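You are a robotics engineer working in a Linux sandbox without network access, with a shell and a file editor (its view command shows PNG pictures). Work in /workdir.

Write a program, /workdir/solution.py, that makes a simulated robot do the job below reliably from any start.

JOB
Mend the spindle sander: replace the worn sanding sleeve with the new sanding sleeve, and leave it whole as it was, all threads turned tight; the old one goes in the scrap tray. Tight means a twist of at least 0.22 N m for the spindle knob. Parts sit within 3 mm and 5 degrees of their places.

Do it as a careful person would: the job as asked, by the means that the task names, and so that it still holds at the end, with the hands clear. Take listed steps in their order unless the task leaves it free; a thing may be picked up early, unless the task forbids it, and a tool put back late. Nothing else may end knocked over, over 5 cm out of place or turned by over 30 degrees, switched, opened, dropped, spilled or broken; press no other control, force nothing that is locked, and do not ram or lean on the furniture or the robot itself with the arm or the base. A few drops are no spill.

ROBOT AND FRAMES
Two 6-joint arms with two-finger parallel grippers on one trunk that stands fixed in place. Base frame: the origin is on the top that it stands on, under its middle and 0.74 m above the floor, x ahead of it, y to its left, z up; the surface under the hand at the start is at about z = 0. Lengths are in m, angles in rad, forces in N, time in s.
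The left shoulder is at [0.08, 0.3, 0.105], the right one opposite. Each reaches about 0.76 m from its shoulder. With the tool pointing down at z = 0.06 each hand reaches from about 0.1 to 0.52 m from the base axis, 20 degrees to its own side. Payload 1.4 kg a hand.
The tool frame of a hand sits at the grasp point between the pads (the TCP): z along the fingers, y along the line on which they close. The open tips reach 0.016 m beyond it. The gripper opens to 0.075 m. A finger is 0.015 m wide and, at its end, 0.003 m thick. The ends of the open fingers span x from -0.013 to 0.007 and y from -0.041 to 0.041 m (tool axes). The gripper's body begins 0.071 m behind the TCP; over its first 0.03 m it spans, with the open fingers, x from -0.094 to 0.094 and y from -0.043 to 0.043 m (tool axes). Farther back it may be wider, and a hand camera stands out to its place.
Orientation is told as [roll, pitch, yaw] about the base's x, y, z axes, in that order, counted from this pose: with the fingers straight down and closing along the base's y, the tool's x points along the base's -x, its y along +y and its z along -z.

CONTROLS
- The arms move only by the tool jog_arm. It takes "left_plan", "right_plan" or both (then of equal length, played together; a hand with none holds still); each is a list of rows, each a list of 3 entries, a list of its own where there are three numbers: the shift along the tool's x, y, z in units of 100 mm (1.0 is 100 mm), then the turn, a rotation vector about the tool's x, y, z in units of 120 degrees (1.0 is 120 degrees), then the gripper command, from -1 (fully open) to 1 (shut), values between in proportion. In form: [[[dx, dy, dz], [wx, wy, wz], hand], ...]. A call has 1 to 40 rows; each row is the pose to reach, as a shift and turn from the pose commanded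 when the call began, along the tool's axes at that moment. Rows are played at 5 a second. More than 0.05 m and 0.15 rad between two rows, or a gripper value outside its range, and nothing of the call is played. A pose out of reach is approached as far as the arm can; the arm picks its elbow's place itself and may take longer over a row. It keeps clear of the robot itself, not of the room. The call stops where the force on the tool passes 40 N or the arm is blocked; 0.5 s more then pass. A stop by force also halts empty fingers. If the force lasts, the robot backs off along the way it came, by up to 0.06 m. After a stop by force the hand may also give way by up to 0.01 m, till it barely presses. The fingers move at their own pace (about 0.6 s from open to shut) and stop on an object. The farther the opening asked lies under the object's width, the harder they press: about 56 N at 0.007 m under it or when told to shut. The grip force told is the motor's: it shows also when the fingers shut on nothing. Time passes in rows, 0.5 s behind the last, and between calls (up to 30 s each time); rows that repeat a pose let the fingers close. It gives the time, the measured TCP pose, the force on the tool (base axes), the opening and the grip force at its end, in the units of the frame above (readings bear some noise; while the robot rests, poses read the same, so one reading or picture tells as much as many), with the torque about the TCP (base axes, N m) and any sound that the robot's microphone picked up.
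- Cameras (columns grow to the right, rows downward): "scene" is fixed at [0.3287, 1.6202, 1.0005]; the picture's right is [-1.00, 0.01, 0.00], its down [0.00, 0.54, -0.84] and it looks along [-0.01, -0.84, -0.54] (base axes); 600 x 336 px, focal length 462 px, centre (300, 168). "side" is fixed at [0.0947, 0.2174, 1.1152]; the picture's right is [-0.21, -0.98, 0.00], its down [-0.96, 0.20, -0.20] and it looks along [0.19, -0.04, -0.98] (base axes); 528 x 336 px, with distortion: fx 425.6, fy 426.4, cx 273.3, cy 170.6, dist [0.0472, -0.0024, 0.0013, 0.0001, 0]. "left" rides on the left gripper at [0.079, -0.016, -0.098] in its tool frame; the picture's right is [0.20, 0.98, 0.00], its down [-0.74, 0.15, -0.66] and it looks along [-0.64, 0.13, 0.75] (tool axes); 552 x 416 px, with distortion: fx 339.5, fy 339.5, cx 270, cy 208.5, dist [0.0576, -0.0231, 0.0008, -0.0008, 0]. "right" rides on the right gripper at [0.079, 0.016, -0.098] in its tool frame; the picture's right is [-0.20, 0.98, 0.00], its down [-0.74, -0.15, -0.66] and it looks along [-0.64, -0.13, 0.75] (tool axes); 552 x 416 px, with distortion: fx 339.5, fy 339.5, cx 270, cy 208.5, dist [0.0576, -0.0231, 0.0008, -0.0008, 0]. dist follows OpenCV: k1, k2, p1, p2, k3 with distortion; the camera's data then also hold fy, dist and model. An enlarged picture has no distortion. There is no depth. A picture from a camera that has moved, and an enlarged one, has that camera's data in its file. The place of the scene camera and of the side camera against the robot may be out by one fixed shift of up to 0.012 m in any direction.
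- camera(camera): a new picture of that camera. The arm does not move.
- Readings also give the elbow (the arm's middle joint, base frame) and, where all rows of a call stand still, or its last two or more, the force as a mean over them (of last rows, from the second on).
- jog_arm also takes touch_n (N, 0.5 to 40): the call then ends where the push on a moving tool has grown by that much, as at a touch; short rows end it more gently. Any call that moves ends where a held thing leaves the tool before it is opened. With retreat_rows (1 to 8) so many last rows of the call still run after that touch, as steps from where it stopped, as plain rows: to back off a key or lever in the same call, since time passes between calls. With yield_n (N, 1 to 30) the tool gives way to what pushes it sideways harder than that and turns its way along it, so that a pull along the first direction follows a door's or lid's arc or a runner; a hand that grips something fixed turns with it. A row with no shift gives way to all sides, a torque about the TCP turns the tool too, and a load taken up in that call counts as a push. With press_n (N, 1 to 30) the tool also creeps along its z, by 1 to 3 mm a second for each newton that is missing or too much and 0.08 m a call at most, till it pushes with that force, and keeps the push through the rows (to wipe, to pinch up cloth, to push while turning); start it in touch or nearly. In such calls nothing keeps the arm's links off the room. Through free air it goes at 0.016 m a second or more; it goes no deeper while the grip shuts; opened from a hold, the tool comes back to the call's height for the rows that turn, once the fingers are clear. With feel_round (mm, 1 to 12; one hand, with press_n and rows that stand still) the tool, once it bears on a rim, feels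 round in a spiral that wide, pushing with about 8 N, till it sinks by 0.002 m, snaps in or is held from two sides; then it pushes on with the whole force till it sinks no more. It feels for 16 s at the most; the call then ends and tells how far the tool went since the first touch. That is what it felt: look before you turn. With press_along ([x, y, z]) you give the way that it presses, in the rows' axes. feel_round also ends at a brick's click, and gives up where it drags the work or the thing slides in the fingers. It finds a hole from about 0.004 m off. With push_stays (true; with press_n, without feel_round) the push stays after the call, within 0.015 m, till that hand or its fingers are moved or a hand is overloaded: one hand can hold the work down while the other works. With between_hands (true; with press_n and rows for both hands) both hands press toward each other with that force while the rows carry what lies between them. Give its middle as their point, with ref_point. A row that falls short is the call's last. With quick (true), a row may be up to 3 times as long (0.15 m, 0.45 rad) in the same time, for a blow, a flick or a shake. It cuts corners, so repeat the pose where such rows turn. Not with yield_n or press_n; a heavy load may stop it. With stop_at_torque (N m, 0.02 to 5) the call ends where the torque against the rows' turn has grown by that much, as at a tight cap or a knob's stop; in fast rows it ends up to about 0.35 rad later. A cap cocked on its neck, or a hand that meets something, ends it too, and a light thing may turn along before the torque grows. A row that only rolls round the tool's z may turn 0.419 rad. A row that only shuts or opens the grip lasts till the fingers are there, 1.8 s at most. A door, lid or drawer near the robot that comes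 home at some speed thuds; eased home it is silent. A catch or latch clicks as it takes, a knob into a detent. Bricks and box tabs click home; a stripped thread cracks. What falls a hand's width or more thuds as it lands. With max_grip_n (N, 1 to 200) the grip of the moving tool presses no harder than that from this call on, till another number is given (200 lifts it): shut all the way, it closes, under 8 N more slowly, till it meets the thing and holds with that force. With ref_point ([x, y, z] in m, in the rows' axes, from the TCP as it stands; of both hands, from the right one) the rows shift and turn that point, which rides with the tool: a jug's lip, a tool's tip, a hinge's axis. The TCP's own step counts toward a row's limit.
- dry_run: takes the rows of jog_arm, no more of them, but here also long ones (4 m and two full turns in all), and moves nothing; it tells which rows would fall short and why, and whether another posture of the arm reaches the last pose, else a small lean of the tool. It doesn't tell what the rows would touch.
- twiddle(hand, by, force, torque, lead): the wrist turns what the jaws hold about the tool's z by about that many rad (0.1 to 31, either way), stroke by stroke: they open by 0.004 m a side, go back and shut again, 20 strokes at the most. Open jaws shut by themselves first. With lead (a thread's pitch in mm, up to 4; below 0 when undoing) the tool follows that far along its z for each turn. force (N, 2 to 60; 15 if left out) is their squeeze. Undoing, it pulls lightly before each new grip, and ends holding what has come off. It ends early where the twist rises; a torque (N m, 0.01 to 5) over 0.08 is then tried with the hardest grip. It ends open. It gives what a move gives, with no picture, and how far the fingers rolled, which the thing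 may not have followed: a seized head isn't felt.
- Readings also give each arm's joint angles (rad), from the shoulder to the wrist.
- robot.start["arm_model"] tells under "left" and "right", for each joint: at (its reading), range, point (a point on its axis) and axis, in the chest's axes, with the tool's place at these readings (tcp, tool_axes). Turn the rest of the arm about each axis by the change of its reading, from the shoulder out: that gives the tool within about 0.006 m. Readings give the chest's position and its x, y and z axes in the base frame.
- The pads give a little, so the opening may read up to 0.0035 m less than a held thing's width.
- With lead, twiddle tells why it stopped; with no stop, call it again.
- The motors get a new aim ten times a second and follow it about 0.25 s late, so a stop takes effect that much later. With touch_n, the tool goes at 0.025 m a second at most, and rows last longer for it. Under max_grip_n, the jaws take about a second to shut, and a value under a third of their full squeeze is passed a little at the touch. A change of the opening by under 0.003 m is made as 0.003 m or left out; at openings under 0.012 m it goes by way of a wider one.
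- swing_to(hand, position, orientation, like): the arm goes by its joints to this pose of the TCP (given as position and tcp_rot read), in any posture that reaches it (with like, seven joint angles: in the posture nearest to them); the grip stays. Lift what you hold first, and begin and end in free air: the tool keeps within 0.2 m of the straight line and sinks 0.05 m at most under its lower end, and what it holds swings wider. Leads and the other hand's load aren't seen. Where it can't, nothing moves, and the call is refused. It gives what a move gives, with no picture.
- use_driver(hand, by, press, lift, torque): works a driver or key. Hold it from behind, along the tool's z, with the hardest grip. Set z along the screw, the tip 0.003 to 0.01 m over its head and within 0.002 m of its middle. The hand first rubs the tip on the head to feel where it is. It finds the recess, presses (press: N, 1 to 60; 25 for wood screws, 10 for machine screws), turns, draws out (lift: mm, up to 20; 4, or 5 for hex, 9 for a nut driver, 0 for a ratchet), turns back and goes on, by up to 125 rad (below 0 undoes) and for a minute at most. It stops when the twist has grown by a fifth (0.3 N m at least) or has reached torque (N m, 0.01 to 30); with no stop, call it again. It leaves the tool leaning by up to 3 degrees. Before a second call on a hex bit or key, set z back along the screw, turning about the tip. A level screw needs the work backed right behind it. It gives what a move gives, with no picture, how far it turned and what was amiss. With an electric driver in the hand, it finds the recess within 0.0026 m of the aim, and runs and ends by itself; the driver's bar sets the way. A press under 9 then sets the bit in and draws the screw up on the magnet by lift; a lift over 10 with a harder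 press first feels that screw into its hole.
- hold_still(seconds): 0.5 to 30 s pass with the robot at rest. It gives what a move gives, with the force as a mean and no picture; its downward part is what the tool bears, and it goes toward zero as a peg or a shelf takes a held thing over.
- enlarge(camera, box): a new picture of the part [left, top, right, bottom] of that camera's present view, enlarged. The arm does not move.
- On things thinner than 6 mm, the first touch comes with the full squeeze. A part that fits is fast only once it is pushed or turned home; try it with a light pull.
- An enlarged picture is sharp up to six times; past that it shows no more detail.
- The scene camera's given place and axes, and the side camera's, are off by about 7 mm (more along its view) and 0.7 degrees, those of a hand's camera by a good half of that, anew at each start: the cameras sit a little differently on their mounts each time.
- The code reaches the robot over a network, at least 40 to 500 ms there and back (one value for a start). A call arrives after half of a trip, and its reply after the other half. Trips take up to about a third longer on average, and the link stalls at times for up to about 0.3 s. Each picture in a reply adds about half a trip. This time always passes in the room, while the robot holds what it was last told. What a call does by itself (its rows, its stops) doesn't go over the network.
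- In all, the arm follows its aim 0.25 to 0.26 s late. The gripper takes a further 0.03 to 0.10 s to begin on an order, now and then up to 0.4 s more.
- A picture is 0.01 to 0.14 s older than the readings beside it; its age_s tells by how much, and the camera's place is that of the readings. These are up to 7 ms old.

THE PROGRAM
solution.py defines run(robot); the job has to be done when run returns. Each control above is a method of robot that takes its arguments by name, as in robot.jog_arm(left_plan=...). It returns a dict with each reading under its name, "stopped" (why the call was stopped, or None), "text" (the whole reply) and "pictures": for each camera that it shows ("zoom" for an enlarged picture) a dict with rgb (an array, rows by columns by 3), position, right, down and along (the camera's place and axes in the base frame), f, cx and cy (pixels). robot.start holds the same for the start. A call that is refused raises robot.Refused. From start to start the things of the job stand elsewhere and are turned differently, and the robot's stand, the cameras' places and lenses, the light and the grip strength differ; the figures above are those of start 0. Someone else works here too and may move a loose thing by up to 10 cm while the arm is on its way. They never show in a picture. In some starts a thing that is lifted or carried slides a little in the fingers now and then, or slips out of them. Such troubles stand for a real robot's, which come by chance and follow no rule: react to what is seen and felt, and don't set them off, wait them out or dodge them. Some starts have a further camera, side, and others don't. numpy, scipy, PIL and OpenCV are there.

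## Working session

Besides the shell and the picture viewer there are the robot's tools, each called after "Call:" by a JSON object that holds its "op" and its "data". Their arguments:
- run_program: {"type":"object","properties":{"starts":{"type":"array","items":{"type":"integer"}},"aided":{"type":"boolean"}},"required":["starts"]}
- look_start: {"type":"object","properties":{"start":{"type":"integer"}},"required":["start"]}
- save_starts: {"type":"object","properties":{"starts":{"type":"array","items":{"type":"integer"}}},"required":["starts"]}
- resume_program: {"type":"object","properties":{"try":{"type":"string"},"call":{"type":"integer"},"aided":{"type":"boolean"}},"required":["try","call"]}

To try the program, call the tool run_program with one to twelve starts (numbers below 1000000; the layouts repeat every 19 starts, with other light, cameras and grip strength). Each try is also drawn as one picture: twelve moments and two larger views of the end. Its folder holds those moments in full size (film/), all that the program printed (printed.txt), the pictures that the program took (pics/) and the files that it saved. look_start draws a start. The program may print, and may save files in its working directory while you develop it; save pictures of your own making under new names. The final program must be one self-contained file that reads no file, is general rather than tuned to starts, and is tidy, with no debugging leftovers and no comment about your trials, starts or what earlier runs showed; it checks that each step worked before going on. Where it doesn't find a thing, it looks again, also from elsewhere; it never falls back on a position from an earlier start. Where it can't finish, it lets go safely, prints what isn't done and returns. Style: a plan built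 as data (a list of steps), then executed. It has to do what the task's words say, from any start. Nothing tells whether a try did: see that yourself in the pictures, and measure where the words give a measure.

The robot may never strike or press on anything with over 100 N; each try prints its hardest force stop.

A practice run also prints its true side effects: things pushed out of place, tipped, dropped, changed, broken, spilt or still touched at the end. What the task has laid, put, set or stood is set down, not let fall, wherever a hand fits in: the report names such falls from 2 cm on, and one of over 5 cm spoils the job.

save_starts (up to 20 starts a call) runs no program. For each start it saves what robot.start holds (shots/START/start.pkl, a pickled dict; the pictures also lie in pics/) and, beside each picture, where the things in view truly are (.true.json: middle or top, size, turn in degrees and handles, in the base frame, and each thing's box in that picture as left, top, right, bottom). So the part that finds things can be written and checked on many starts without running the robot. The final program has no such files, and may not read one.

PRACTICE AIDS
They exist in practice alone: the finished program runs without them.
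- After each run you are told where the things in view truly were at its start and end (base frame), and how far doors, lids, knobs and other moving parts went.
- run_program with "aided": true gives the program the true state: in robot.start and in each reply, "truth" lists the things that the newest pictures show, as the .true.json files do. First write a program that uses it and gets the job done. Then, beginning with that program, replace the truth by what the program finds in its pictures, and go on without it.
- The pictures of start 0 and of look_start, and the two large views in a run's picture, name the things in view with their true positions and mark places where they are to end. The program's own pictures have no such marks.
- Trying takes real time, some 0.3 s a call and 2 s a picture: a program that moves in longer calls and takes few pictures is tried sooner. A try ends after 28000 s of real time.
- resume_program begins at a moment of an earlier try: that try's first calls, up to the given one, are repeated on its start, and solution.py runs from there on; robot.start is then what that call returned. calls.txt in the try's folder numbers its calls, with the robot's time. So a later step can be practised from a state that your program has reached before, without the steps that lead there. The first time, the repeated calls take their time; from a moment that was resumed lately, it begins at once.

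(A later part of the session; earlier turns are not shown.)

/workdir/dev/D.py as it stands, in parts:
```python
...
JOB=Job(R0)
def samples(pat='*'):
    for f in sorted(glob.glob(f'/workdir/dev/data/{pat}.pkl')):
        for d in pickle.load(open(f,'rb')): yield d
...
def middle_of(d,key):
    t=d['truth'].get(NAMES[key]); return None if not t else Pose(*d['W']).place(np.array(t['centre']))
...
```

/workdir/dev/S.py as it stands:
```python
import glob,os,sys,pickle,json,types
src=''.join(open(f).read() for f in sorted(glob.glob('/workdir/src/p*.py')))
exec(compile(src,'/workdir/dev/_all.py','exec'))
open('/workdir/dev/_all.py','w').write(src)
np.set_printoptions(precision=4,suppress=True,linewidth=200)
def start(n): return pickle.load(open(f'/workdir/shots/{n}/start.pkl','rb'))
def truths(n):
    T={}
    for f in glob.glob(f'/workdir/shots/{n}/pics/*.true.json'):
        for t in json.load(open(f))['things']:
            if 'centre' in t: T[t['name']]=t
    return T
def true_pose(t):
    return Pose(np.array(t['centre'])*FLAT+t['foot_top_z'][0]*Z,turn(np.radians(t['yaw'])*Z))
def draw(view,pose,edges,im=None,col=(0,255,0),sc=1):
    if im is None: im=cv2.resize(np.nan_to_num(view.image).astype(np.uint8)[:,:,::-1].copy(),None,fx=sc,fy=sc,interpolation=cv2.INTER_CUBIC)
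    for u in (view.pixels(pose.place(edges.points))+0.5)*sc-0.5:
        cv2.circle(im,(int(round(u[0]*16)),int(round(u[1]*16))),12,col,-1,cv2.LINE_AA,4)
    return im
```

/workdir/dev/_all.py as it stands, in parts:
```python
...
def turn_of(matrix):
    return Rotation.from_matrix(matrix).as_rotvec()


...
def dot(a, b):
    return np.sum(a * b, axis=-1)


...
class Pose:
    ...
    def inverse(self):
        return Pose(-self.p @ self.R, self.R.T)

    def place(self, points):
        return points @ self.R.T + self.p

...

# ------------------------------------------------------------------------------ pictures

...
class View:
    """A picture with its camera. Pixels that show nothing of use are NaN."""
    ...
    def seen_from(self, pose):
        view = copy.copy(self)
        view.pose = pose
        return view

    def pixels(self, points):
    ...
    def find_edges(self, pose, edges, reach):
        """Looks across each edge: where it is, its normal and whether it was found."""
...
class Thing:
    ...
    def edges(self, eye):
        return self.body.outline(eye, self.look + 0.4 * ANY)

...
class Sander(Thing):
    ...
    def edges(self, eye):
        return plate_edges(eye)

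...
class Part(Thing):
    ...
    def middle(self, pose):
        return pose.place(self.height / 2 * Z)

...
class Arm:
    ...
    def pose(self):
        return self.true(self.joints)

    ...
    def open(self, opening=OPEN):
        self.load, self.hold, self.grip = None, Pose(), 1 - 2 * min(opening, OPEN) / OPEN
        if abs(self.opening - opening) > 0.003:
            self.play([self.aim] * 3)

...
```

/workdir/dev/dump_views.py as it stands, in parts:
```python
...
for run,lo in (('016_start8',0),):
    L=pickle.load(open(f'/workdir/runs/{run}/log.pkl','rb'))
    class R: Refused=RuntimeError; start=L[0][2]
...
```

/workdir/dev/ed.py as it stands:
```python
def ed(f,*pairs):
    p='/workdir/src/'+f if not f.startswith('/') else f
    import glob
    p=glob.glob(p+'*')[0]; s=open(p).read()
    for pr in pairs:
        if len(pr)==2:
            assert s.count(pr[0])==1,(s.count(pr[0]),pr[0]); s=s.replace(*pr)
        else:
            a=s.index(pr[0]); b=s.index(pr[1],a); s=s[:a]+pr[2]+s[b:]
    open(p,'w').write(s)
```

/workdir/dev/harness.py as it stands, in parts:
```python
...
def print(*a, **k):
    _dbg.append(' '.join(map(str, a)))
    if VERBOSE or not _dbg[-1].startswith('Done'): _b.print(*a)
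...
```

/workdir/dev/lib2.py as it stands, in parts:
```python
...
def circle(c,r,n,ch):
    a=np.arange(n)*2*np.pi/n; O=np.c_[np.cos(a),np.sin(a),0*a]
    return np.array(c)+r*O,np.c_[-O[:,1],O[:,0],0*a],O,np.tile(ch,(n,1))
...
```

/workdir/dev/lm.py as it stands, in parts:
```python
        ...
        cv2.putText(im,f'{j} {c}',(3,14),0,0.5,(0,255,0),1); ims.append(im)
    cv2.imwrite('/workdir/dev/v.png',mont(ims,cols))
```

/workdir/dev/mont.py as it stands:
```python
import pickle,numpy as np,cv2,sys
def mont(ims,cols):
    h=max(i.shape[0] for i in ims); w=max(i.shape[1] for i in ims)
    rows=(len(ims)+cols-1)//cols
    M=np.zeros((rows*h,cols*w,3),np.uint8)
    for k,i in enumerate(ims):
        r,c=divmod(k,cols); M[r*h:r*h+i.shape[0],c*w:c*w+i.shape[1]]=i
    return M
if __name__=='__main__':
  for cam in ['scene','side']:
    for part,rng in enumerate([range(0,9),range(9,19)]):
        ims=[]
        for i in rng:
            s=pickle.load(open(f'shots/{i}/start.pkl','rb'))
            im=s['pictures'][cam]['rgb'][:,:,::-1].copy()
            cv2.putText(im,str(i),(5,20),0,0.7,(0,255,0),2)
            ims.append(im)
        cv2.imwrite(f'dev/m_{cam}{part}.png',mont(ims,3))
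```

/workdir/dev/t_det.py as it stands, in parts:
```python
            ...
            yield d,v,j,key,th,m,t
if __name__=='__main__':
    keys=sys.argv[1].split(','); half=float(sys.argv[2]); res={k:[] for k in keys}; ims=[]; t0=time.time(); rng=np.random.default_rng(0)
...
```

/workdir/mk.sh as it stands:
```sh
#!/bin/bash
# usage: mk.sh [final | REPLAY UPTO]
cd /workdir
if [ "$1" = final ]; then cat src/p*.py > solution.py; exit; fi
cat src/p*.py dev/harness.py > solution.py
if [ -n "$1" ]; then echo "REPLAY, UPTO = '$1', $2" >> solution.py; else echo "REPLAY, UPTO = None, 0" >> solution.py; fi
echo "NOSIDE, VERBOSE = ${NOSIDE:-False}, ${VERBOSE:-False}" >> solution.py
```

```bash
cd /workdir/dev; export OPENBLAS_NUM_THREADS=1
cat > ov.py <<'EOF'
from D import *
TH={t.name:t for t in JOB.parts+[JOB.sander,JOB.tray]}
def load(run):
    L=pickle.load(open(f'/workdir/runs/{run}/log.pkl','rb')); F=pickle.load(open(f'/workdir/runs/{run}/fits.pkl','rb'))
    best={}
    for f in F:
        k=(f[0],f[1],tuple(f[2].round(3)))
        if k not in best or f[6]>best[k][6]: best[k]=f
    out=[]
    for f in best.values():
        n=f[0]
        if L[n][0]!='camera' or L[n][1]['camera'] not in('left','right'): continue
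        pic=list(L[n][2]['pictures'].values())[0]
        out.append((n,f[1],View(pic).seen_from(Pose(f[2],f[3])),Pose(f[4],f[5]),f[6]))
    return out
def crop(v,P,th,size=400,half=None,gamma=0.7):
    e=th.edges(P.inverse().place(v.pose.p)); u=v.pixels(P.place(e.points)); c=(u.max(0)+u.min(0))/2; h=half or (u.max(0)-u.min(0)).max()*0.8
    sc=size/2/h; M=np.array([[sc,0,size/2-sc*c[0]],[0,sc,size/2-sc*c[1]]])
    im=cv2.warpAffine((255*(np.nan_to_num(v.image)/255)**gamma).astype(np.uint8)[:,:,::-1].copy(),M,(size,size),flags=cv2.INTER_CUBIC)
    at,nr,fo=v.find_edges(P,e,3); good=fo&(abs(dot(at-u,nr))<3/3.5)
    for q,g in zip(u@M[:,:2].T+M[:,2],good): cv2.circle(im,(int(q[0]*16),int(q[1]*16)),18,(0,255,0) if g else (255,0,255),-1,cv2.LINE_AA,4)
    return im
if __name__=='__main__':
    ims=[]; size=int(sys.argv[3]) if len(sys.argv)>3 else 400
    for run in sys.argv[1].split(','):
      for n,name,v,P,share in load(run):
        if not eval(sys.argv[2]): continue
        im=crop(v,P,TH[name],size); cv2.putText(im,f'{run[9:]} {n} {name} {share:.2f}',(3,14),0,0.5,(0,255,255),1); ims.append(im)
    cv2.imwrite('/workdir/dev/v.png',mont(ims,min(len(ims),1800//size))); print(len(ims))
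EOF
grep -n -i "washer" ../runs/026_start14/debug.txt | head -50; python3 ov.py 026_start14 "name=='washer'" 300
```

```text
109:   [173] plan washer right grip [ 0.  0. 13.] tilt 0 from [264.7 -25.1  59. ] roll -0.12 to [ 298.7 -124.7   14. ] roll -0.09
111:   [178] spindle washer share 0.79 n 66 at [264.3 -25.4  59. ] tilt 0.0 err [-0.4 -0.3  0.1] yaw -90.0 truetilt 0 z [0.059, 0.063]
112:   [178] search washer share 0.25 n 20 at [264.6  -7.4  16.6] tilt 0.1 err [ -0.   17.7 -42.3] yaw -90.0 truetilt 0 z [0.059, 0.063]
115:   [184] spindle washer share 0.79 n 68 at [264.4 -25.3  58.7] tilt 0.0 err [-0.3 -0.2 -0.2] yaw -90.0 truetilt 0 z [0.059, 0.063]
116:   [186] closed right on washer 0.0448
118:lay the washer aside: the washer slipped out of the fingers
120:   [194] spindle washer share 0.48 n 25 at [264.9 -24.9  57.2] tilt 0.0 err [-20.3  48.   43.3] yaw -99.0 truetilt 0 z [0.014, 0.018]
121:   [194] search washer share 0.96 n 85 at [285.7 -73.1  13.6] tilt 0.2 err [ 0.5 -0.2 -0.3] yaw -99.0 truetilt 0 z [0.014, 0.018]
123:   [197] search washer share 0.97 n 74 at [285.6 -73.6  14. ] tilt 0.1 err [ 0.5 -0.7  0.1] yaw -99.0 truetilt 0 z [0.014, 0.018]
124:Done: lay the washer aside
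155:   [286] plan washer right grip [ 0.  0. 13.] tilt 0 from [285.7 -73.5  13.8] roll 1.07 to [264.7 -25.1  59. ] roll -0.13
157:   [291] search washer share 0.97 n 73 at [285.6 -73.5  13.8] tilt 0.2 err [ 0.5 -0.6 -0.1] yaw -99.0 truetilt 0 z [0.014, 0.018]
159:   [298] search washer share 0.90 n 78 at [284.9 -72.9  13.1] tilt 0.4 err [-0.3 -0.  -0.8] yaw -99.0 truetilt 0 z [0.014, 0.018]
160:   [300] closed right on washer 0.0454
163:put the washer back: the washer lies askew in the fingers
166:   [328] spindle washer share 0.00 n 0 at [264.7 -25.1  66. ] tilt 0.0 err [-32.   97.7  52.1] yaw -143.0 truetilt 0 z [0.014, 0.018]
167:   [328] search washer share 1.00 n 74 at [ 295.7 -124.7   12.5] tilt 0.1 err [-1.  -1.9 -1.4] yaw -143.0 truetilt 0 z [0.014, 0.018]
169:   [331] search washer share 0.93 n 71 at [ 296.2 -122.6   13.6] tilt 0.2 err [-0.4  0.2 -0.3] yaw -143.0 truetilt 0 z [0.014, 0.018]
170:   [333] plan washer right grip [ 0.  0. 13.] tilt 0 from [ 296.5 -122.4   13.1] roll -0.10 to [264.7 -25.1  59. ] roll -0.13
172:   [336] search washer share 0.97 n 72 at [ 296.2 -122.6   13.7] tilt 0.1 err [-0.5  0.2 -0.2] yaw -143.0 truetilt 0 z [0.014, 0.018]
174:   [342] search washer share 0.97 n 80 at [ 295.7 -122.3   13.6] tilt 0.1 err [-1.   0.4 -0.3] yaw -143.0 truetilt 0 z [0.014, 0.018]
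175:   [344] closed right on washer 0.0454
178:   [351] hold [ 0.1 -0.  16.3] washer share 0.67 n 55 at [264.8 -26.1  75.1] tilt 0.5 err [ 0.1  0.  -0.8] yaw -128.0 truetilt 0 z [0.075, 0.08]
183:   [366] spindle washer share 0.82 n 56 at [264.  -25.8  59. ] tilt 0.0 err [-0.7 -0.7  0.1] yaw -128.0 truetilt 0 z [0.059, 0.063]
184:Done: put the washer back
13
```

View /workdir/dev/v.png

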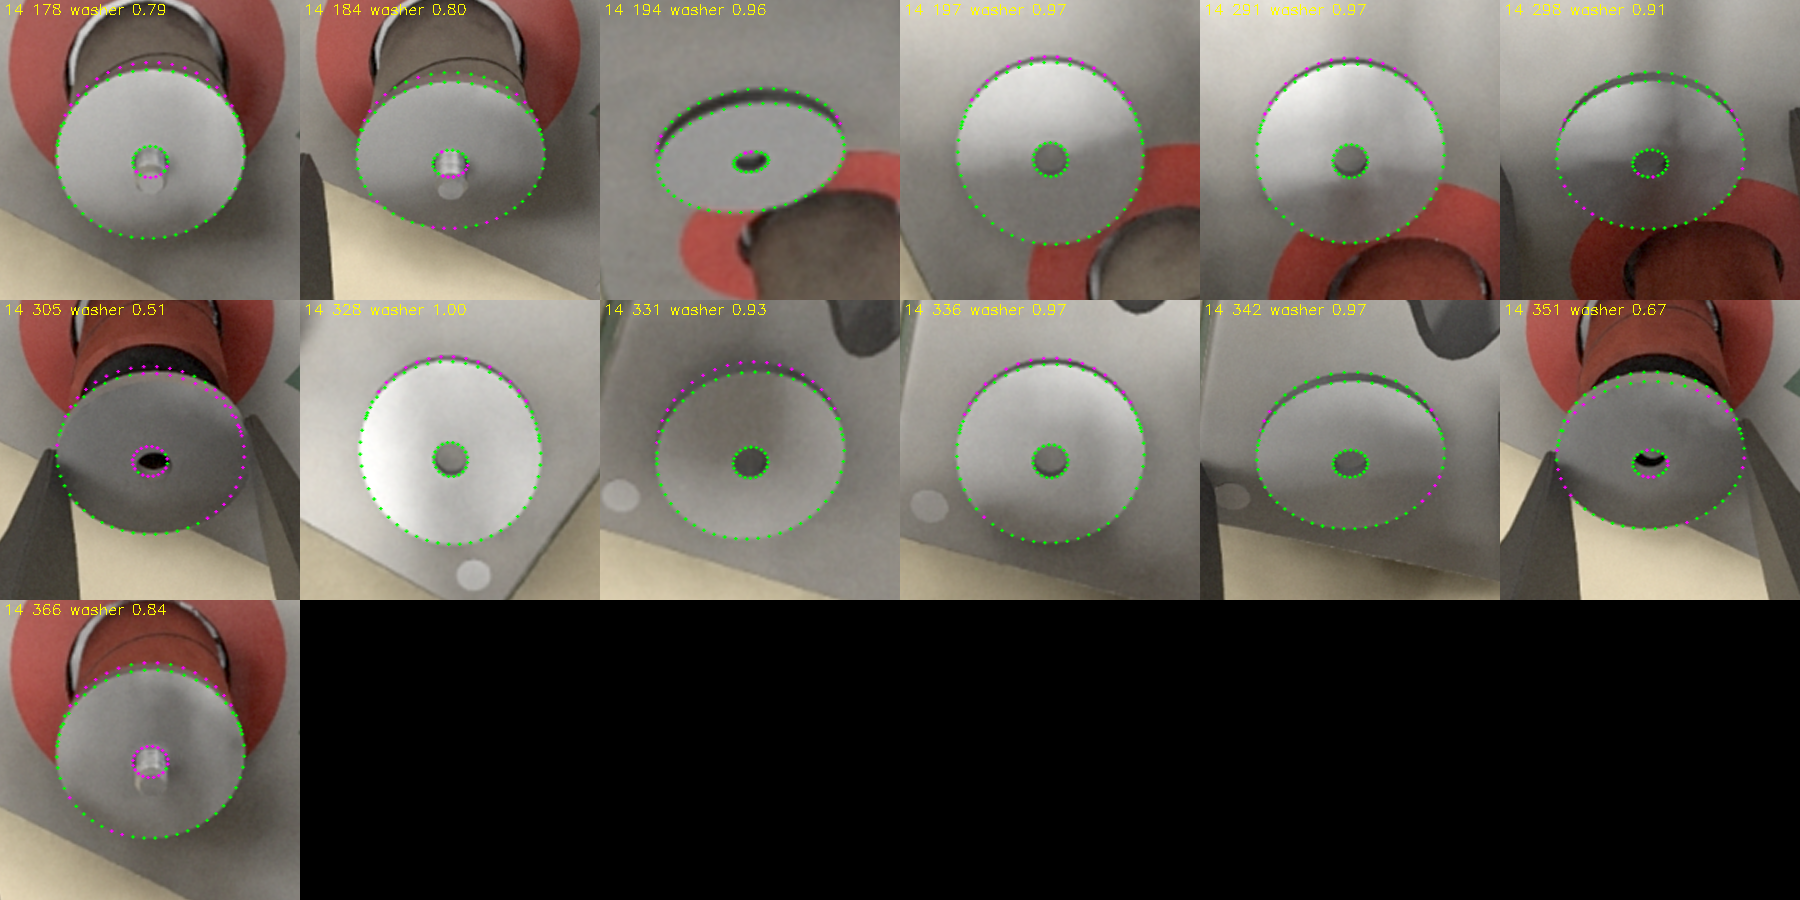

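```bash
cd /workdir/dev; export OPENBLAS_NUM_THREADS=1; sed -n 155,184p ../runs/026_start14/debug.txt; python3 dump.py 026_start14 026_start2; python3 - <<'EOF'
from D import *
F=pickle.load(open('/workdir/runs/026_start14/fits.pkl','rb'))
for f in F:
    if f[0] in (305,351): print(f[0],f[1],f[4]*1e3,turn_of(f[5]),f[6],f[7])
for d in samples('026_start14'):
    if d['n'] in (305,351):
        tool=Pose(*d['tool']); print(d['n'],tool.inverse().place(middle_of(d,'washer'))*1e3,d['hold'][0]*1e3,turn_of(d['hold'][1]),d['truth']['spindle washer'],d['opening'])
EOF
```

```text
   [286] plan washer right grip [ 0.  0. 13.] tilt 0 from [285.7 -73.5  13.8] roll 1.07 to [264.7 -25.1  59. ] roll -0.13
   [291] sight right n 172 [-0.9  0.   0.5] [ 0.13 -0.2   0.07]
   [291] search washer share 0.97 n 73 at [285.6 -73.5  13.8] tilt 0.2 err [ 0.5 -0.6 -0.1] yaw -99.0 truetilt 0 z [0.014, 0.018]
   [297] lower left 2.6 lag [1.4 2.7 7.2] miss [-0.8 -0.5 -2.6]
   [298] search washer share 0.90 n 78 at [284.9 -72.9  13.1] tilt 0.4 err [-0.3 -0.  -0.8] yaw -99.0 truetilt 0 z [0.014, 0.018]
   [300] closed right on washer 0.0454
   [304] settled [-1.  -0.5 -0.7]
   [305] sight right n 165 [ 1.4 -1.  -0.5] [-0.22  0.22 -0.15]
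put the washer back: the washer lies askew in the fingers
   [316] lower left -0.2 lag [-0.7  1.4  0.6] miss [0.6 0.2 0.2]
   [320] lower left 10.0 lag [0.3 1.3 8.8] miss [ -0.2  -0.2 -10. ]
   [328] spindle washer share 0.00 n 0 at [264.7 -25.1  66. ] tilt 0.0 err [-32.   97.7  52.1] yaw -143.0 truetilt 0 z [0.014, 0.018]
   [328] search washer share 1.00 n 74 at [ 295.7 -124.7   12.5] tilt 0.1 err [-1.  -1.9 -1.4] yaw -143.0 truetilt 0 z [0.014, 0.018]
   [331] sight right n 162 [-0.6  0.8  1.6] [0.25 0.12 0.32]
   [331] search washer share 0.93 n 71 at [ 296.2 -122.6   13.6] tilt 0.2 err [-0.4  0.2 -0.3] yaw -143.0 truetilt 0 z [0.014, 0.018]
   [333] plan washer right grip [ 0.  0. 13.] tilt 0 from [ 296.5 -122.4   13.1] roll -0.10 to [264.7 -25.1  59. ] roll -0.13
   [336] sight right n 101 [ 0.7  0.6 -0.1] [0.08 0.07 0.09]
   [336] search washer share 0.97 n 72 at [ 296.2 -122.6   13.7] tilt 0.1 err [-0.5  0.2 -0.2] yaw -143.0 truetilt 0 z [0.014, 0.018]
   [341] lower left 3.2 lag [0.7 0.5 5.5] miss [-0.   0.  -3.2]
   [342] search washer share 0.97 n 80 at [ 295.7 -122.3   13.6] tilt 0.1 err [-1.   0.4 -0.3] yaw -143.0 truetilt 0 z [0.014, 0.018]
   [344] closed right on washer 0.0454
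   [350] settled [0.  0.2 0.6]
   [351] sight right n 164 [-0.  -0.9 -0.9] [-0.18 -0.26 -0.34]
   [351] hold [ 0.1 -0.  16.3] washer share 0.67 n 55 at [264.8 -26.1  75.1] tilt 0.5 err [ 0.1  0.  -0.8] yaw -128.0 truetilt 0 z [0.075, 0.08]
   [354] settled [-0.2 -0.3  0. ]
   [360] lower left 0.2 lag [1.7 1.  1.1] miss [-0.4 -0.4 -0.2]
   [362] lower left 3.9 lag [2.  0.5 9. ] miss [-0.5  0.3 -3.9]
   [366] sight right n 196 [ 0.3 -0.2 -0.1] [-0.12  0.05 -0.05]
   [366] spindle washer share 0.82 n 56 at [264.  -25.8  59. ] tilt 0.0 err [-0.7 -0.7  0.1] yaw -128.0 truetilt 0 z [0.059, 0.063]
Done: put the washer back
026_start14 46
026_start2 38
305 washer [-3.5149 -1.3509 20.6665] [ 0.0067  3.0186 -0.0074] 0.5087497083446647 27
305 washer [-5.7128 -1.8152 22.5765] [ 0.0064  3.0414 -0.0031] 0.49202623821440195 28
351 washer [ 0.1464 -0.0153 16.3387] [-0.0025 -3.1331 -0.0051] 0.6691512552897135 55
305 [-0.9489 -0.2372 13.2635] [-1.4322 -3.0012 16.0281] [-0.0065 -3.1407  0.0001] {'name': 'spindle washer', 'centre': [0.27, -0.034, 0.08], 'size': [0.047, 0.047, 0.004], 'yaw': -158.0, 'tilt': 1, 'foot_top_z': [0.077, 0.082]} 0.0454
351 [ 0.1987  0.0248 13.4578] [ 0.3432 -0.0951 15.9047] [-0.003  -3.1296 -0.0057] {'name': 'spindle washer', 'centre': [0.27, -0.036, 0.078], 'size': [0.047, 0.047, 0.004], 'yaw': -128.0, 'tilt': 0, 'foot_top_z': [0.075, 0.08]} 0.0454
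```

```bash
cd /workdir/dev; python3 - <<'EOF'
from ed import ed
ed('p4',("""        self.load, self.hold = part, self.pose.inverse() @ part.pose
""","""        hold = self.pose.inverse() @ part.pose
        self.load, self.hold = part, hold + -part.middle(hold) * Y
"""))
EOF
cd ..; ./mk.sh
```

```text
(no output)
```

Call:
{"op": "run_program", "data": {"starts": [2,14,1], "aided": true}}

```text
start 2: the program ran to its end; ended at 785 s after 479 calls; force stops 0; side effects: none; picture: runs/027_start2/film.png
truly, at the start (base frame, m): new sanding sleeve middle [0.147, -0.217, 0.025], turned -80.0 degrees; spindle washer middle [0.27, -0.035, 0.061], turned -90.0 degrees; spindle knob middle [0.27, -0.035, 0.077], turned -90.0 degrees; worn sanding sleeve middle [0.27, -0.035, 0.033], turned -90.0 degrees; scrap tray top [0.252, 0.318, 0.004], turned -117.0 degrees; wide sanding sleeve middle [0.36, -0.375, 0.025], turned -90.0 degrees; scrap tray middle [0.252, 0.318, 0.02], turned -117.0 degrees; spindle sander leaflet middle [0.632, -0.112, 0.133], turned -104.0 degrees; maple shelf bracket middle [0.698, 0.383, 0.01], turned -82.0 degrees; cherry shelf bracket middle [0.694, -0.465, 0.01], turned -104.0 degrees
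truly, at the end (base frame, m): new sanding sleeve middle [0.27, -0.035, 0.033], turned -50.0 degrees; spindle washer middle [0.271, -0.035, 0.061], turned -92.0 degrees; spindle knob middle [0.27, -0.035, 0.076], turned -169.0 degrees; worn sanding sleeve middle [0.249, 0.32, 0.029], turned -30.0 degrees; scrap tray top [0.252, 0.318, 0.004], turned -117.0 degrees; scrap tray middle [0.252, 0.318, 0.02], turned -117.0 degrees; wide sanding sleeve middle [0.36, -0.375, 0.025], turned -90.0 degrees
calls 480 pictures 70 cpu 27

start 14: the program ran to its end; ended at 807 s after 472 calls; force stops 0; side effects: none; picture: runs/027_start14/film.png
truly, at the start (base frame, m): new sanding sleeve middle [0.461, -0.058, 0.025], turned 95.0 degrees; spindle washer middle [0.27, -0.035, 0.061], turned -90.0 degrees; spindle knob middle [0.27, -0.035, 0.077], turned -90.0 degrees; worn sanding sleeve middle [0.27, -0.035, 0.033], turned -90.0 degrees; scrap tray top [0.398, 0.252, 0.004], turned -52.0 degrees; scrap tray middle [0.398, 0.252, 0.02], turned -52.0 degrees; wide sanding sleeve middle [0.36, -0.375, 0.025], turned -90.0 degrees; maple shelf bracket middle [0.698, 0.383, 0.01], turned -82.0 degrees; cherry shelf bracket middle [0.694, -0.465, 0.01], turned -104.0 degrees; spindle sander leaflet middle [0.661, -0.002, 0.133], turned -78.0 degrees
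truly, at the end (base frame, m): new sanding sleeve middle [0.27, -0.035, 0.033], turned 4.0 degrees; spindle washer middle [0.271, -0.035, 0.061], turned -77.0 degrees; spindle knob middle [0.27, -0.035, 0.076], turned -149.0 degrees; worn sanding sleeve middle [0.397, 0.252, 0.029], turned -45.0 degrees; scrap tray top [0.398, 0.252, 0.004], turned -52.0 degrees; wide sanding sleeve middle [0.36, -0.375, 0.025], turned -90.0 degrees; scrap tray middle [0.398, 0.252, 0.02], turned -52.0 degrees
calls 473 pictures 70 cpu 27

start 1: the program ran to its end; ended at 867 s after 493 calls; force stops 0; side effects: none; picture: runs/027_start1/film.png
truly, at the start (base frame, m): new sanding sleeve middle [0.363, -0.229, 0.025], turned 152.0 degrees; spindle washer middle [0.27, -0.035, 0.061], turned -90.0 degrees; spindle knob middle [0.27, -0.035, 0.077], turned -90.0 degrees; worn sanding sleeve middle [0.27, -0.035, 0.033], turned -90.0 degrees; scrap tray top [0.354, 0.269, 0.004], turned -108.0 degrees; scrap tray middle [0.354, 0.269, 0.02], turned -108.0 degrees; wide sanding sleeve middle [0.36, -0.375, 0.025], turned -90.0 degrees; maple shelf bracket middle [0.698, 0.383, 0.01], turned -82.0 degrees; cherry shelf bracket middle [0.694, -0.465, 0.01], turned -104.0 degrees; spindle sander leaflet middle [0.669, -0.039, 0.133], turned -84.0 degrees
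truly, at the end (base frame, m): new sanding sleeve middle [0.27, -0.035, 0.033], turned -179.0 degrees; spindle washer middle [0.27, -0.036, 0.06], turned -92.0 degrees; spindle knob middle [0.27, -0.035, 0.076], turned -176.0 degrees; worn sanding sleeve middle [0.353, 0.27, 0.029], turned -31.0 degrees; scrap tray top [0.354, 0.269, 0.004], turned -108.0 degrees; wide sanding sleeve middle [0.36, -0.375, 0.025], turned -90.0 degrees; scrap tray middle [0.354, 0.269, 0.02], turned -108.0 degrees
lay the washer aside: the washer slipped out of the fingers
calls 494 pictures 75 cpu 28
```

```bash
cd /workdir; for s in 2 14 1; do echo == $s; sed -n '/Done: put the washer back/,$p' runs/027_start$s/debug.txt | grep -v sight | tail -32; done; ls runs/027_start1; cat runs/027_start1/printed.txt
```

```text
== 2
   [423] closed right on knob 0.0311
   [425] stroke roll -1.56 z 0.0886 w 0.0311
   [428] spindle knob share 0.77 n 44 at [271.6 -44.4  65. ] tilt 0.1 err [ 0.3 -0.7 -0.7] yaw -84.0 truetilt 0 z [0.065, 0.093]
   [431] settled [-0.   0.3  0.1]
   [432] closed right on knob 0.0311
   [434] stroke roll -1.56 z 0.0871 w 0.0311
   [437] spindle knob share 0.76 n 46 at [271.5 -44.3  64.4] tilt 0.1 err [ 0.3 -0.6 -1.4] yaw 96.0 truetilt 0 z [0.065, 0.093]
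   [439] settled [-0.3  0.6  0.3]
   [440] closed right on knob 0.0311
   [442] stroke roll -1.56 z 0.0854 w 0.0311
   [445] spindle knob share 0.80 n 48 at [271.6 -44.3  63.8] tilt 0.0 err [ 0.3 -0.6 -1. ] yaw -83.0 truetilt 0 z [0.064, 0.092]
   [447] settled [0.5 0.4 0.2]
   [448] closed right on knob 0.0311
   [450] stroke roll -1.56 z 0.0857 w 0.0311
   [453] spindle knob share 0.77 n 49 at [271.5 -44.3  63.1] tilt 0.0 err [ 0.3 -0.5 -0.6] yaw 96.0 truetilt 0 z [0.063, 0.091]
   [456] settled [ 0.5  0.2 -0.4]
   [457] closed right on knob 0.0311
   [459] stroke roll -1.56 z 0.0867 w 0.0311
   [462] spindle knob share 0.79 n 48 at [271.6 -44.3  62.5] tilt 0.0 err [ 0.3 -0.6 -1.3] yaw -83.0 truetilt 0 z [0.063, 0.091]
   [463] settled [0.2 0.9 1.7]
   [464] closed right on knob 0.0311
      STOP 466 stopped in row 12 (right hand): the torque grew by the amount asked; the commanded pose is now the measured one
   [466] stroke roll 0.19 z 0.0826 w 0.0311
   [469] spindle knob share 0.83 n 43 at [271.4 -44.2  62. ] tilt 0.0 err [ 0.1 -0.4 -0.8] yaw -163.0 truetilt 0 z [0.062, 0.09]
   [471] settled [-1.3  0.2  0.6]
   [472] closed right on knob 0.0311
      STOP 474 stopped in row 3 (right hand): the torque grew by the amount asked; the commanded pose is now the measured one
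   [474] stroke roll 1.69 z 0.0832 w 0.0313
   [478] spindle knob share 0.84 n 51 at [271.5 -44.1  62.2] tilt 0.0 err [ 0.3 -0.4 -0.6] yaw -169.0 truetilt 0 z [0.062, 0.09]
Done: tighten the knob
Done: take the hands away
calls 480 pictures 70 cpu 27
== 14
   [421] closed right on knob 0.0312
   [423] stroke roll -1.56 z 0.0870 w 0.0312
   [426] spindle knob share 0.68 n 47 at [265.2 -25.7  65. ] tilt 0.1 err [ 0.2 -0.6 -0.8] yaw -82.0 truetilt 0 z [0.065, 0.093]
   [427] settled [-0.7  0.7  1.5]
   [428] closed right on knob 0.0312
   [430] stroke roll -1.56 z 0.0837 w 0.0312
   [433] spindle knob share 0.73 n 44 at [265.3 -25.8  64.5] tilt 0.1 err [ 0.3 -0.7 -1.3] yaw 99.0 truetilt 0 z [0.065, 0.093]
   [435] settled [-0.5 -0.8 -1.5]
   [436] closed right on knob 0.031
   [438] stroke roll -1.56 z 0.0855 w 0.031
   [441] spindle knob share 0.74 n 50 at [265.3 -25.7  63.8] tilt 0.1 err [ 0.3 -0.6 -0.9] yaw -82.0 truetilt 0 z [0.064, 0.092]
   [442] settled [-0.6  0.1  0.7]
   [443] closed right on knob 0.0312
   [445] stroke roll -1.56 z 0.0839 w 0.0312
   [448] spindle knob share 0.74 n 45 at [265.3 -25.7  63.2] tilt 0.0 err [ 0.3 -0.7 -0.5] yaw 98.0 truetilt 0 z [0.063, 0.091]
   [450] settled [0.1 0.3 1.5]
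   [451] closed right on knob 0.0312
   [453] stroke roll -1.56 z 0.0843 w 0.0312
   [456] spindle knob share 0.77 n 51 at [265.3 -25.7  62.5] tilt 0.0 err [ 0.3 -0.6 -1.3] yaw -81.0 truetilt 0 z [0.063, 0.091]
   [457] settled [-0.8 -0.8  0.7]
   [458] closed right on knob 0.0312
      STOP 460 stopped in row 11 (right hand): the torque grew by the amount asked; the commanded pose is now the measured one
   [460] stroke roll 0.50 z 0.0836 w 0.0312
   [463] spindle knob share 0.79 n 53 at [265.2 -25.7  62.4] tilt 0.1 err [ 0.2 -0.6 -0.4] yaw -143.0 truetilt 0 z [0.062, 0.09]
   [464] settled [ 0.9  0.  -0.3]
   [465] closed right on knob 0.0312
      STOP 467 stopped in row 3 (right hand): the torque grew by the amount asked; the commanded pose is now the measured one
   [467] stroke roll 0.43 z 0.0845 w 0.0312
   [471] spindle knob share 0.75 n 49 at [264.9 -25.6  62.3] tilt 0.0 err [-0.1 -0.5 -0.5] yaw -149.0 truetilt 0 z [0.062, 0.09]
Done: tighten the knob
Done: take the hands away
calls 473 pictures 70 cpu 27
== 1
   [444] closed right on knob 0.031
   [446] stroke roll -1.56 z 0.0863 w 0.031
   [449] spindle knob share 0.82 n 43 at [267.1 -36.9  65.2] tilt 0.1 err [ 0.3 -0.7 -0.6] yaw -83.0 truetilt 0 z [0.065, 0.093]
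   [450] settled [0.9 0.5 1.6]
   [451] closed right on knob 0.031
   [453] stroke roll -1.56 z 0.0846 w 0.031
   [456] spindle knob share 0.86 n 42 at [267.2 -36.8  64.5] tilt 0.0 err [ 0.4 -0.7 -1.2] yaw 97.0 truetilt 0 z [0.065, 0.093]
   [457] settled [1.2 0.2 1.2]
   [458] closed right on knob 0.031
   [460] stroke roll -1.56 z 0.0846 w 0.031
   [463] spindle knob share 0.82 n 42 at [267.1 -36.9  63.9] tilt 0.0 err [ 0.3 -0.8 -0.8] yaw -82.0 truetilt 0 z [0.064, 0.092]
   [464] settled [0.4 0.2 1.3]
   [465] closed right on knob 0.031
   [467] stroke roll -1.56 z 0.0834 w 0.031
   [470] spindle knob share 0.86 n 45 at [267.  -36.9  63.3] tilt 0.1 err [ 0.2 -0.7 -0.5] yaw 97.0 truetilt 0 z [0.063, 0.091]
   [471] settled [0.  0.6 1.2]
   [472] closed right on knob 0.0312
   [474] stroke roll -1.56 z 0.0831 w 0.031
   [477] spindle knob share 0.89 n 44 at [267.  -36.8  62.6] tilt 0.0 err [ 0.2 -0.6 -1.1] yaw -83.0 truetilt 0 z [0.063, 0.091]
   [478] settled [0.9 0.9 0.8]
   [479] closed right on knob 0.031
      STOP 481 stopped in row 14 (right hand): the torque grew by the amount asked; the commanded pose is now the measured one
   [481] stroke roll 0.01 z 0.0849 w 0.031
   [484] spindle knob share 0.81 n 45 at [267.1 -36.8  62.5] tilt 0.1 err [ 0.3 -0.7 -0.3] yaw -174.0 truetilt 0 z [0.062, 0.09]
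   [485] settled [0.3 0.9 0.1]
   [486] closed right on knob 0.031
      STOP 488 stopped in row 3 (right hand): the torque grew by the amount asked; the commanded pose is now the measured one
   [488] stroke roll 1.55 z 0.0848 w 0.031
   [492] spindle knob share 0.78 n 46 at [267.1 -36.9  62.5] tilt 0.0 err [ 0.3 -0.7 -0.3] yaw -176.0 truetilt 0 z [0.062, 0.09]
Done: tighten the knob
Done: take the hands away
calls 494 pictures 75 cpu 28
calls.txt
debug.txt
film
film.png
fits.pkl
log.pkl
pics
printed.txt
solution.py
lay the washer aside: the washer slipped out of the fingers
calls 494 pictures 75 cpu 28
```

View /workdir/runs/027_start1/film.png

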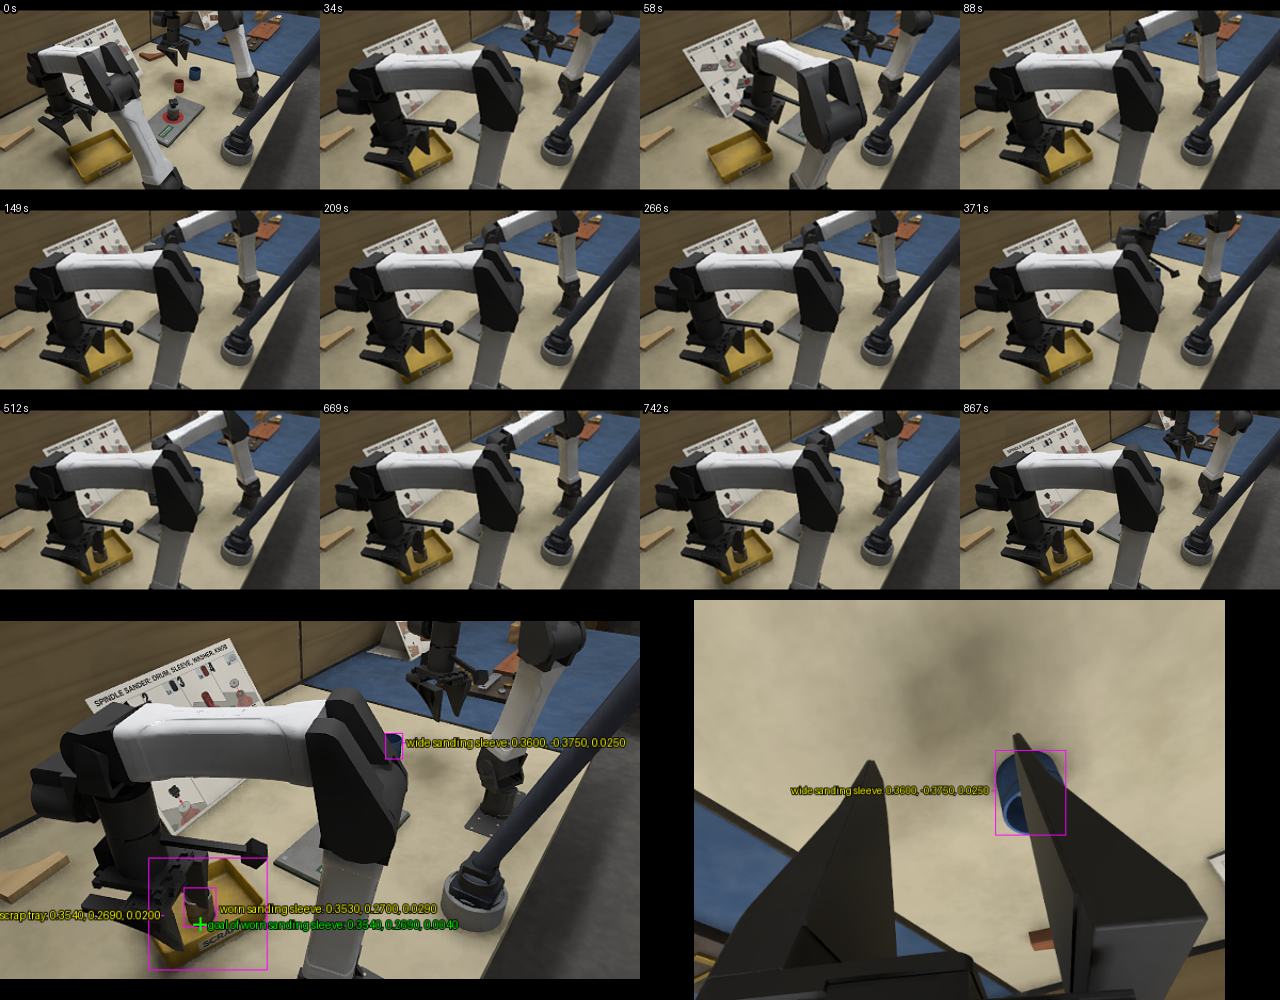

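```bash
cd /workdir; python3 - <<'EOF'
import pickle
for s,rg in ((2,range(457,478)),(14,range(451,471)),(1,range(472,492))):
    L=pickle.load(open(f'runs/027_start{s}/log.pkl','rb'))
    print(s)
    for i in rg:
        n,k,r=L[i]
        if n=='jog_arm': print(i,len(k['right_plan']),r['time'],r['right_torque'],r['right_wrist_force'],r['right_joint angles'][-1],r['right_gripper_width'],r['right_gripper_force'],(r['stopped'] or '')[:30])
print(L[488][2]['text'])
EOF
grep -n -B12 -A12 "slipped" runs/027_start1/debug.txt
```

```text
2
457 3 741.8 [-0.04, 0.01, 0.0] [1.2, -1.0, 0.3] -1.487 0.0311 26.5 
458 1 742.6 [0.01, 0.1, 0.0] [-0.1, 0.9, 3.2] -1.487 0.0311 27.3 
459 25 748.3 [0.05, -0.05, 0.07] [1.3, 2.0, 2.5] 1.393 0.0311 27.0 
460 3 749.7 [-0.03, -0.02, 0.06] [-0.6, -0.2, 0.8] 1.393 0.0602 0.1 
461 25 755.4 [0.06, 0.0, -0.04] [-2.2, -2.9, -0.5] -1.478 0.0602 0.1 
463 1 756.6 [-0.05, -0.02, 0.0] [2.4, 3.4, 1.1] -1.494 0.0602 0.1 
464 3 759.0 [-0.13, 0.23, -0.03] [1.4, 1.0, 0.7] -1.499 0.0311 27.2 
465 1 759.9 [-0.04, 0.22, 0.03] [1.4, 1.5, 3.0] -1.499 0.0311 27.0 
466 25 764.5 [-0.01, 0.1, -0.14] [2.9, 4.1, 2.5] -0.199 0.0311 27.3 stopped in row 12 (right hand)
467 3 765.9 [-0.01, 0.01, -0.02] [-0.1, 0.0, 0.0] -0.202 0.0602 0.0 
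468 11 768.8 [-0.04, -0.03, -0.07] [1.2, 1.6, 0.3] -1.492 0.0602 0.1 
470 2 770.1 [-0.01, 0.01, -0.03] [1.3, 1.6, 0.8] -1.677 0.0602 0.1 
471 1 771.0 [0.03, 0.0, -0.03] [2.0, 3.5, -0.1] -1.676 0.0602 0.0 
472 3 773.4 [0.15, -0.11, 0.03] [0.1, -0.4, -0.5] -1.677 0.0311 26.9 
473 1 774.3 [-0.24, 0.1, -0.01] [0.4, -1.0, 0.2] -1.676 0.0311 27.0 
474 26 775.4 [-0.03, 0.03, -0.21] [0.6, 3.4, 3.0] -1.597 0.0313 27.8 stopped in row 3 (right hand):
475 1 776.3 [-0.2, 0.14, -0.14] [2.2, 1.9, 0.8] -1.597 0.0313 27.5 
476 3 777.7 [-0.04, -0.01, -0.07] [0.1, 0.2, -0.3] -1.607 0.0551 0.1 
477 4 779.2 [0.01, -0.02, -0.02] [1.4, 3.4, -0.1] -1.613 0.0551 0.0 
14
451 3 763.5 [-0.01, 0.01, 0.07] [-0.3, -0.5, -0.1] -1.475 0.0312 27.6 
452 1 764.4 [-0.01, 0.05, 0.01] [0.2, -1.2, 1.3] -1.475 0.0312 27.6 
453 25 770.1 [-0.07, -0.07, 0.15] [-1.5, -0.6, -0.3] 1.408 0.0312 27.4 
454 3 771.6 [-0.05, -0.03, 0.04] [0.8, 1.1, 1.2] 1.419 0.06 0.0 
455 25 777.4 [-0.02, -0.02, -0.05] [-2.0, -3.1, -0.2] -1.457 0.06 0.0 
457 1 778.7 [0.08, -0.01, -0.03] [-1.8, -2.0, -2.3] -1.473 0.06 0.2 
458 3 781.0 [-0.03, 0.0, 0.01] [0.9, 0.8, -0.6] -1.473 0.0312 27.7 
459 1 781.9 [-0.05, 0.09, 0.03] [1.4, 1.2, 1.9] -1.473 0.0312 27.1 
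460 25 786.7 [0.02, -0.06, -0.07] [1.1, 0.1, -0.3] -0.461 0.0312 28.0 stopped in row 11 (right hand)
461 3 788.1 [0.01, 0.01, -0.07] [0.4, 1.4, 0.7] -0.464 0.06 0.0 
462 9 790.7 [0.0, 0.02, -0.06] [0.9, 0.2, -0.2] -1.468 0.06 0.0 
464 9 793.6 [-0.02, 0.03, 0.02] [-0.5, -0.4, -0.5] -0.483 0.06 0.0 
465 3 795.9 [-0.01, -0.07, 0.01] [-1.4, -1.6, -0.4] -0.485 0.0312 28.3 
466 1 796.8 [0.03, -0.16, -0.01] [-1.6, -1.6, 0.0] -0.485 0.0312 28.0 
467 17 798.0 [-0.01, -0.09, -0.1] [-0.3, 0.6, 0.8] -0.393 0.0312 27.8 stopped in row 3 (right hand):
468 1 798.9 [-0.05, 0.06, -0.09] [1.5, 2.5, 2.2] -0.393 0.031 27.8 
469 3 800.4 [-0.06, 0.01, -0.02] [0.2, -0.1, 0.6] -0.403 0.0549 0.2 
470 4 801.9 [0.07, -0.03, 0.0] [-1.6, -0.5, -1.3] -0.407 0.0549 0.1 
1
472 3 820.6 [0.17, -0.16, -0.01] [-0.1, -0.8, -0.4] -1.477 0.0312 27.4 
473 1 821.6 [0.08, -0.13, 0.06] [-0.8, -2.7, -0.1] -1.475 0.0312 26.3 
474 25 827.4 [0.02, -0.03, 0.07] [1.8, 2.2, 1.5] 1.405 0.031 26.9 
475 3 829.0 [-0.03, -0.03, 0.03] [0.1, -0.1, 0.6] 1.415 0.0601 0.1 
476 25 834.9 [-0.04, 0.03, -0.02] [1.3, 1.6, -0.1] -1.457 0.0601 0.0 
478 1 836.4 [0.03, 0.03, -0.02] [-2.5, -4.4, -1.6] -1.482 0.0601 0.0 
479 3 839.0 [-0.01, 0.0, -0.01] [0.3, -0.2, 1.0] -1.484 0.031 27.3 
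480 1 840.0 [0.0, 0.05, -0.03] [-0.6, 0.2, 0.5] -1.484 0.031 27.3 
481 25 846.3 [-0.06, -0.12, -0.1] [-0.5, -0.9, -0.1] -0.028 0.031 27.6 stopped in row 14 (right hand)
482 3 848.0 [0.03, -0.03, -0.02] [0.3, 0.2, -0.4] -0.038 0.0601 0.0 
483 12 851.2 [-0.02, 0.03, -0.05] [1.8, 2.8, 1.1] -1.478 0.0601 0.0 
485 1 852.6 [-0.01, 0.02, 0.02] [-0.1, -1.1, -0.2] -1.473 0.0601 0.1 
486 3 854.9 [0.13, -0.18, -0.01] [0.0, 0.0, -0.2] -1.477 0.031 27.0 
487 1 855.9 [0.02, 0.01, 0.04] [1.3, -0.1, 1.3] -1.477 0.031 27.2 
488 25 857.1 [-0.16, 0.09, -0.09] [3.0, 5.5, 0.4] -1.442 0.031 27.0 stopped in row 3 (right hand):
489 1 858.1 [-0.04, 0.05, -0.01] [0.6, 1.7, 1.0] -1.44 0.031 26.8 
490 3 859.7 [-0.05, 0.01, 0.0] [0.0, 1.1, 0.8] -1.44 0.055 0.1 
491 3 861.1 [0.04, 0.01, 0.03] [-0.3, -1.5, -1.7] -1.442 0.055 0.0 
time: 857.1
left_position: [0.2414, 0.3711, 0.1561]
left_tcp_rot: [-0.002, -0.073, 0.409]
left_wrist_force: [0.3, -0.2, -0.6]
left_torque: [-0.02, 0.02, 0.03]
left_gripper_width: 0.066
left_gripper_force: 0.0
left_joint angles: [-0.38, -0.187, 0.0, 1.861, 1.395, 1.573, 0.03]
left_elbow: [0.033, 0.2889, 0.3641]
right_position: [0.2723, -0.0363, 0.0871]
right_tcp_rot: [0.017, -0.028, 2.449]
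right_wrist_force: [3.0, 5.5, 0.4]
right_torque: [-0.16, 0.09, -0.09]
right_gripper_width: 0.031
right_gripper_force: 27.0
right_joint angles: [1.007, 0.286, 0.0, 1.642, 1.227, 1.541, -1.442]
right_elbow: [0.111, -0.2201, 0.3579]
right joints allow a turn about the tool's z of: [3.665, -0.524]
chest position: [-0.0003, -0.0, 0.105]
chest axes: [[1.0, 0.0, 0.0], [0.0, 1.0, 0.0], [0.0, 0.0, 1.0]]
stopped in row 3 (right hand): the torque grew by the amount asked; the commanded pose is now the measured one
105-   [166] sight right n 155 [ 1.2 -0.5  0.3] [ 0.03  0.05 -0.28]
106-   [166] search knob share 0.79 n 43 at [ 236.3 -137.9   15.6] tilt 0.1 err [-1.  -1.3  0.8] yaw -166.0 truetilt 0 z [0.014, 0.042]
107-Done: lay the knob aside
108-   [168] plan washer right grip [ 0.  0. 13.] tilt 0 from [266.8 -36.2  59. ] roll -0.09 to [ 301.2 -135.7   14. ] roll -0.06
109-   [173] sight right n 179 [-0.6  0.5 -0.2] [-0.19  0.01  0.07]
110-   [173] spindle washer share 0.71 n 56 at [266.5 -36.4  59.2] tilt 0.0 err [-0.3 -0.2  0.3] yaw -90.0 truetilt 0 z [0.059, 0.063]
111-   [173] search washer share 0.23 n 26 at [245.6 -12.2  15.2] tilt 0.1 err [-21.2  24.  -43.7] yaw -90.0 truetilt 0 z [0.059, 0.063]
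112-   [178] lower left 0.3 lag [-0.7 -0.2  1.5] miss [ 0.1  0.1 -0.3]
113-   [179] sight right n 150 [-0.6 -0.1  0. ] [-0.02 -0.05  0.1 ]
114-   [179] spindle washer share 0.71 n 56 at [266.5 -36.4  59. ] tilt 0.0 err [-0.3 -0.2  0.1] yaw -90.0 truetilt 0 z [0.059, 0.063]
115-   [181] closed right on washer 0.0449
116-      STOP 183 stopped in row 2 (right hand): the held thing left the tool; the commanded pose is now the measured one
117:lay the washer aside: the washer slipped out of the fingers
118-   [188] sight right n 214 [-0.5 -1.6 -2.3] [-0.05 -0.09  0.03]
119-   [188] spindle washer share 0.83 n 77 at [267.3 -35.8  57.9] tilt 0.1 err [ 0.6 -0.6 -1. ] yaw -90.0 truetilt 0 z [0.059, 0.063]
120-   [188] search washer share 0.42 n 25 at [ 284.9 -176.9   -1.6] tilt 0.1 err [  18.1 -141.7  -60.5] yaw -90.0 truetilt 0 z [0.059, 0.063]
121-   [191] sight right n 145 [0.5 1.7 2.1] [ 0.24 -0.    0.17]
122-   [191] spindle washer share 0.75 n 62 at [266.1 -35.6  58.6] tilt 0.0 err [-0.7 -0.5 -0.3] yaw -90.0 truetilt 0 z [0.059, 0.063]
123-   [191] search washer share 0.21 n 17 at [255.9 -64.8  13.6] tilt 0.1 err [-10.8 -29.6 -45.3] yaw -90.0 truetilt 0 z [0.059, 0.063]
124-   [193] plan washer right grip [ 0.  0. 13.] tilt 0 from [266.2 -35.6  58.5] roll -0.11 to [ 301.2 -135.7   14. ] roll -0.07
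125-   [196] sight right n 183 [-0.   0.2  0.1] [-0.16  0.06 -0.16]
126-   [196] spindle washer share 0.78 n 58 at [266.1 -35.7  58.8] tilt 0.0 err [-0.7 -0.5 -0.1] yaw -90.0 truetilt 0 z [0.059, 0.063]
127-   [196] search washer share 0.22 n 21 at [246.4 -11.2  14.2] tilt 0.0 err [-20.4  24.  -44.7] yaw -90.0 truetilt 0 z [0.059, 0.063]
128-   [202] lower left -0.3 lag [-0.6  1.1  2.4] miss [-0.2 -0.6  0.3]
129-   [203] sight right n 148 [-0.  -0.8  0.1] [-0.07  0.03 -0.01]
```

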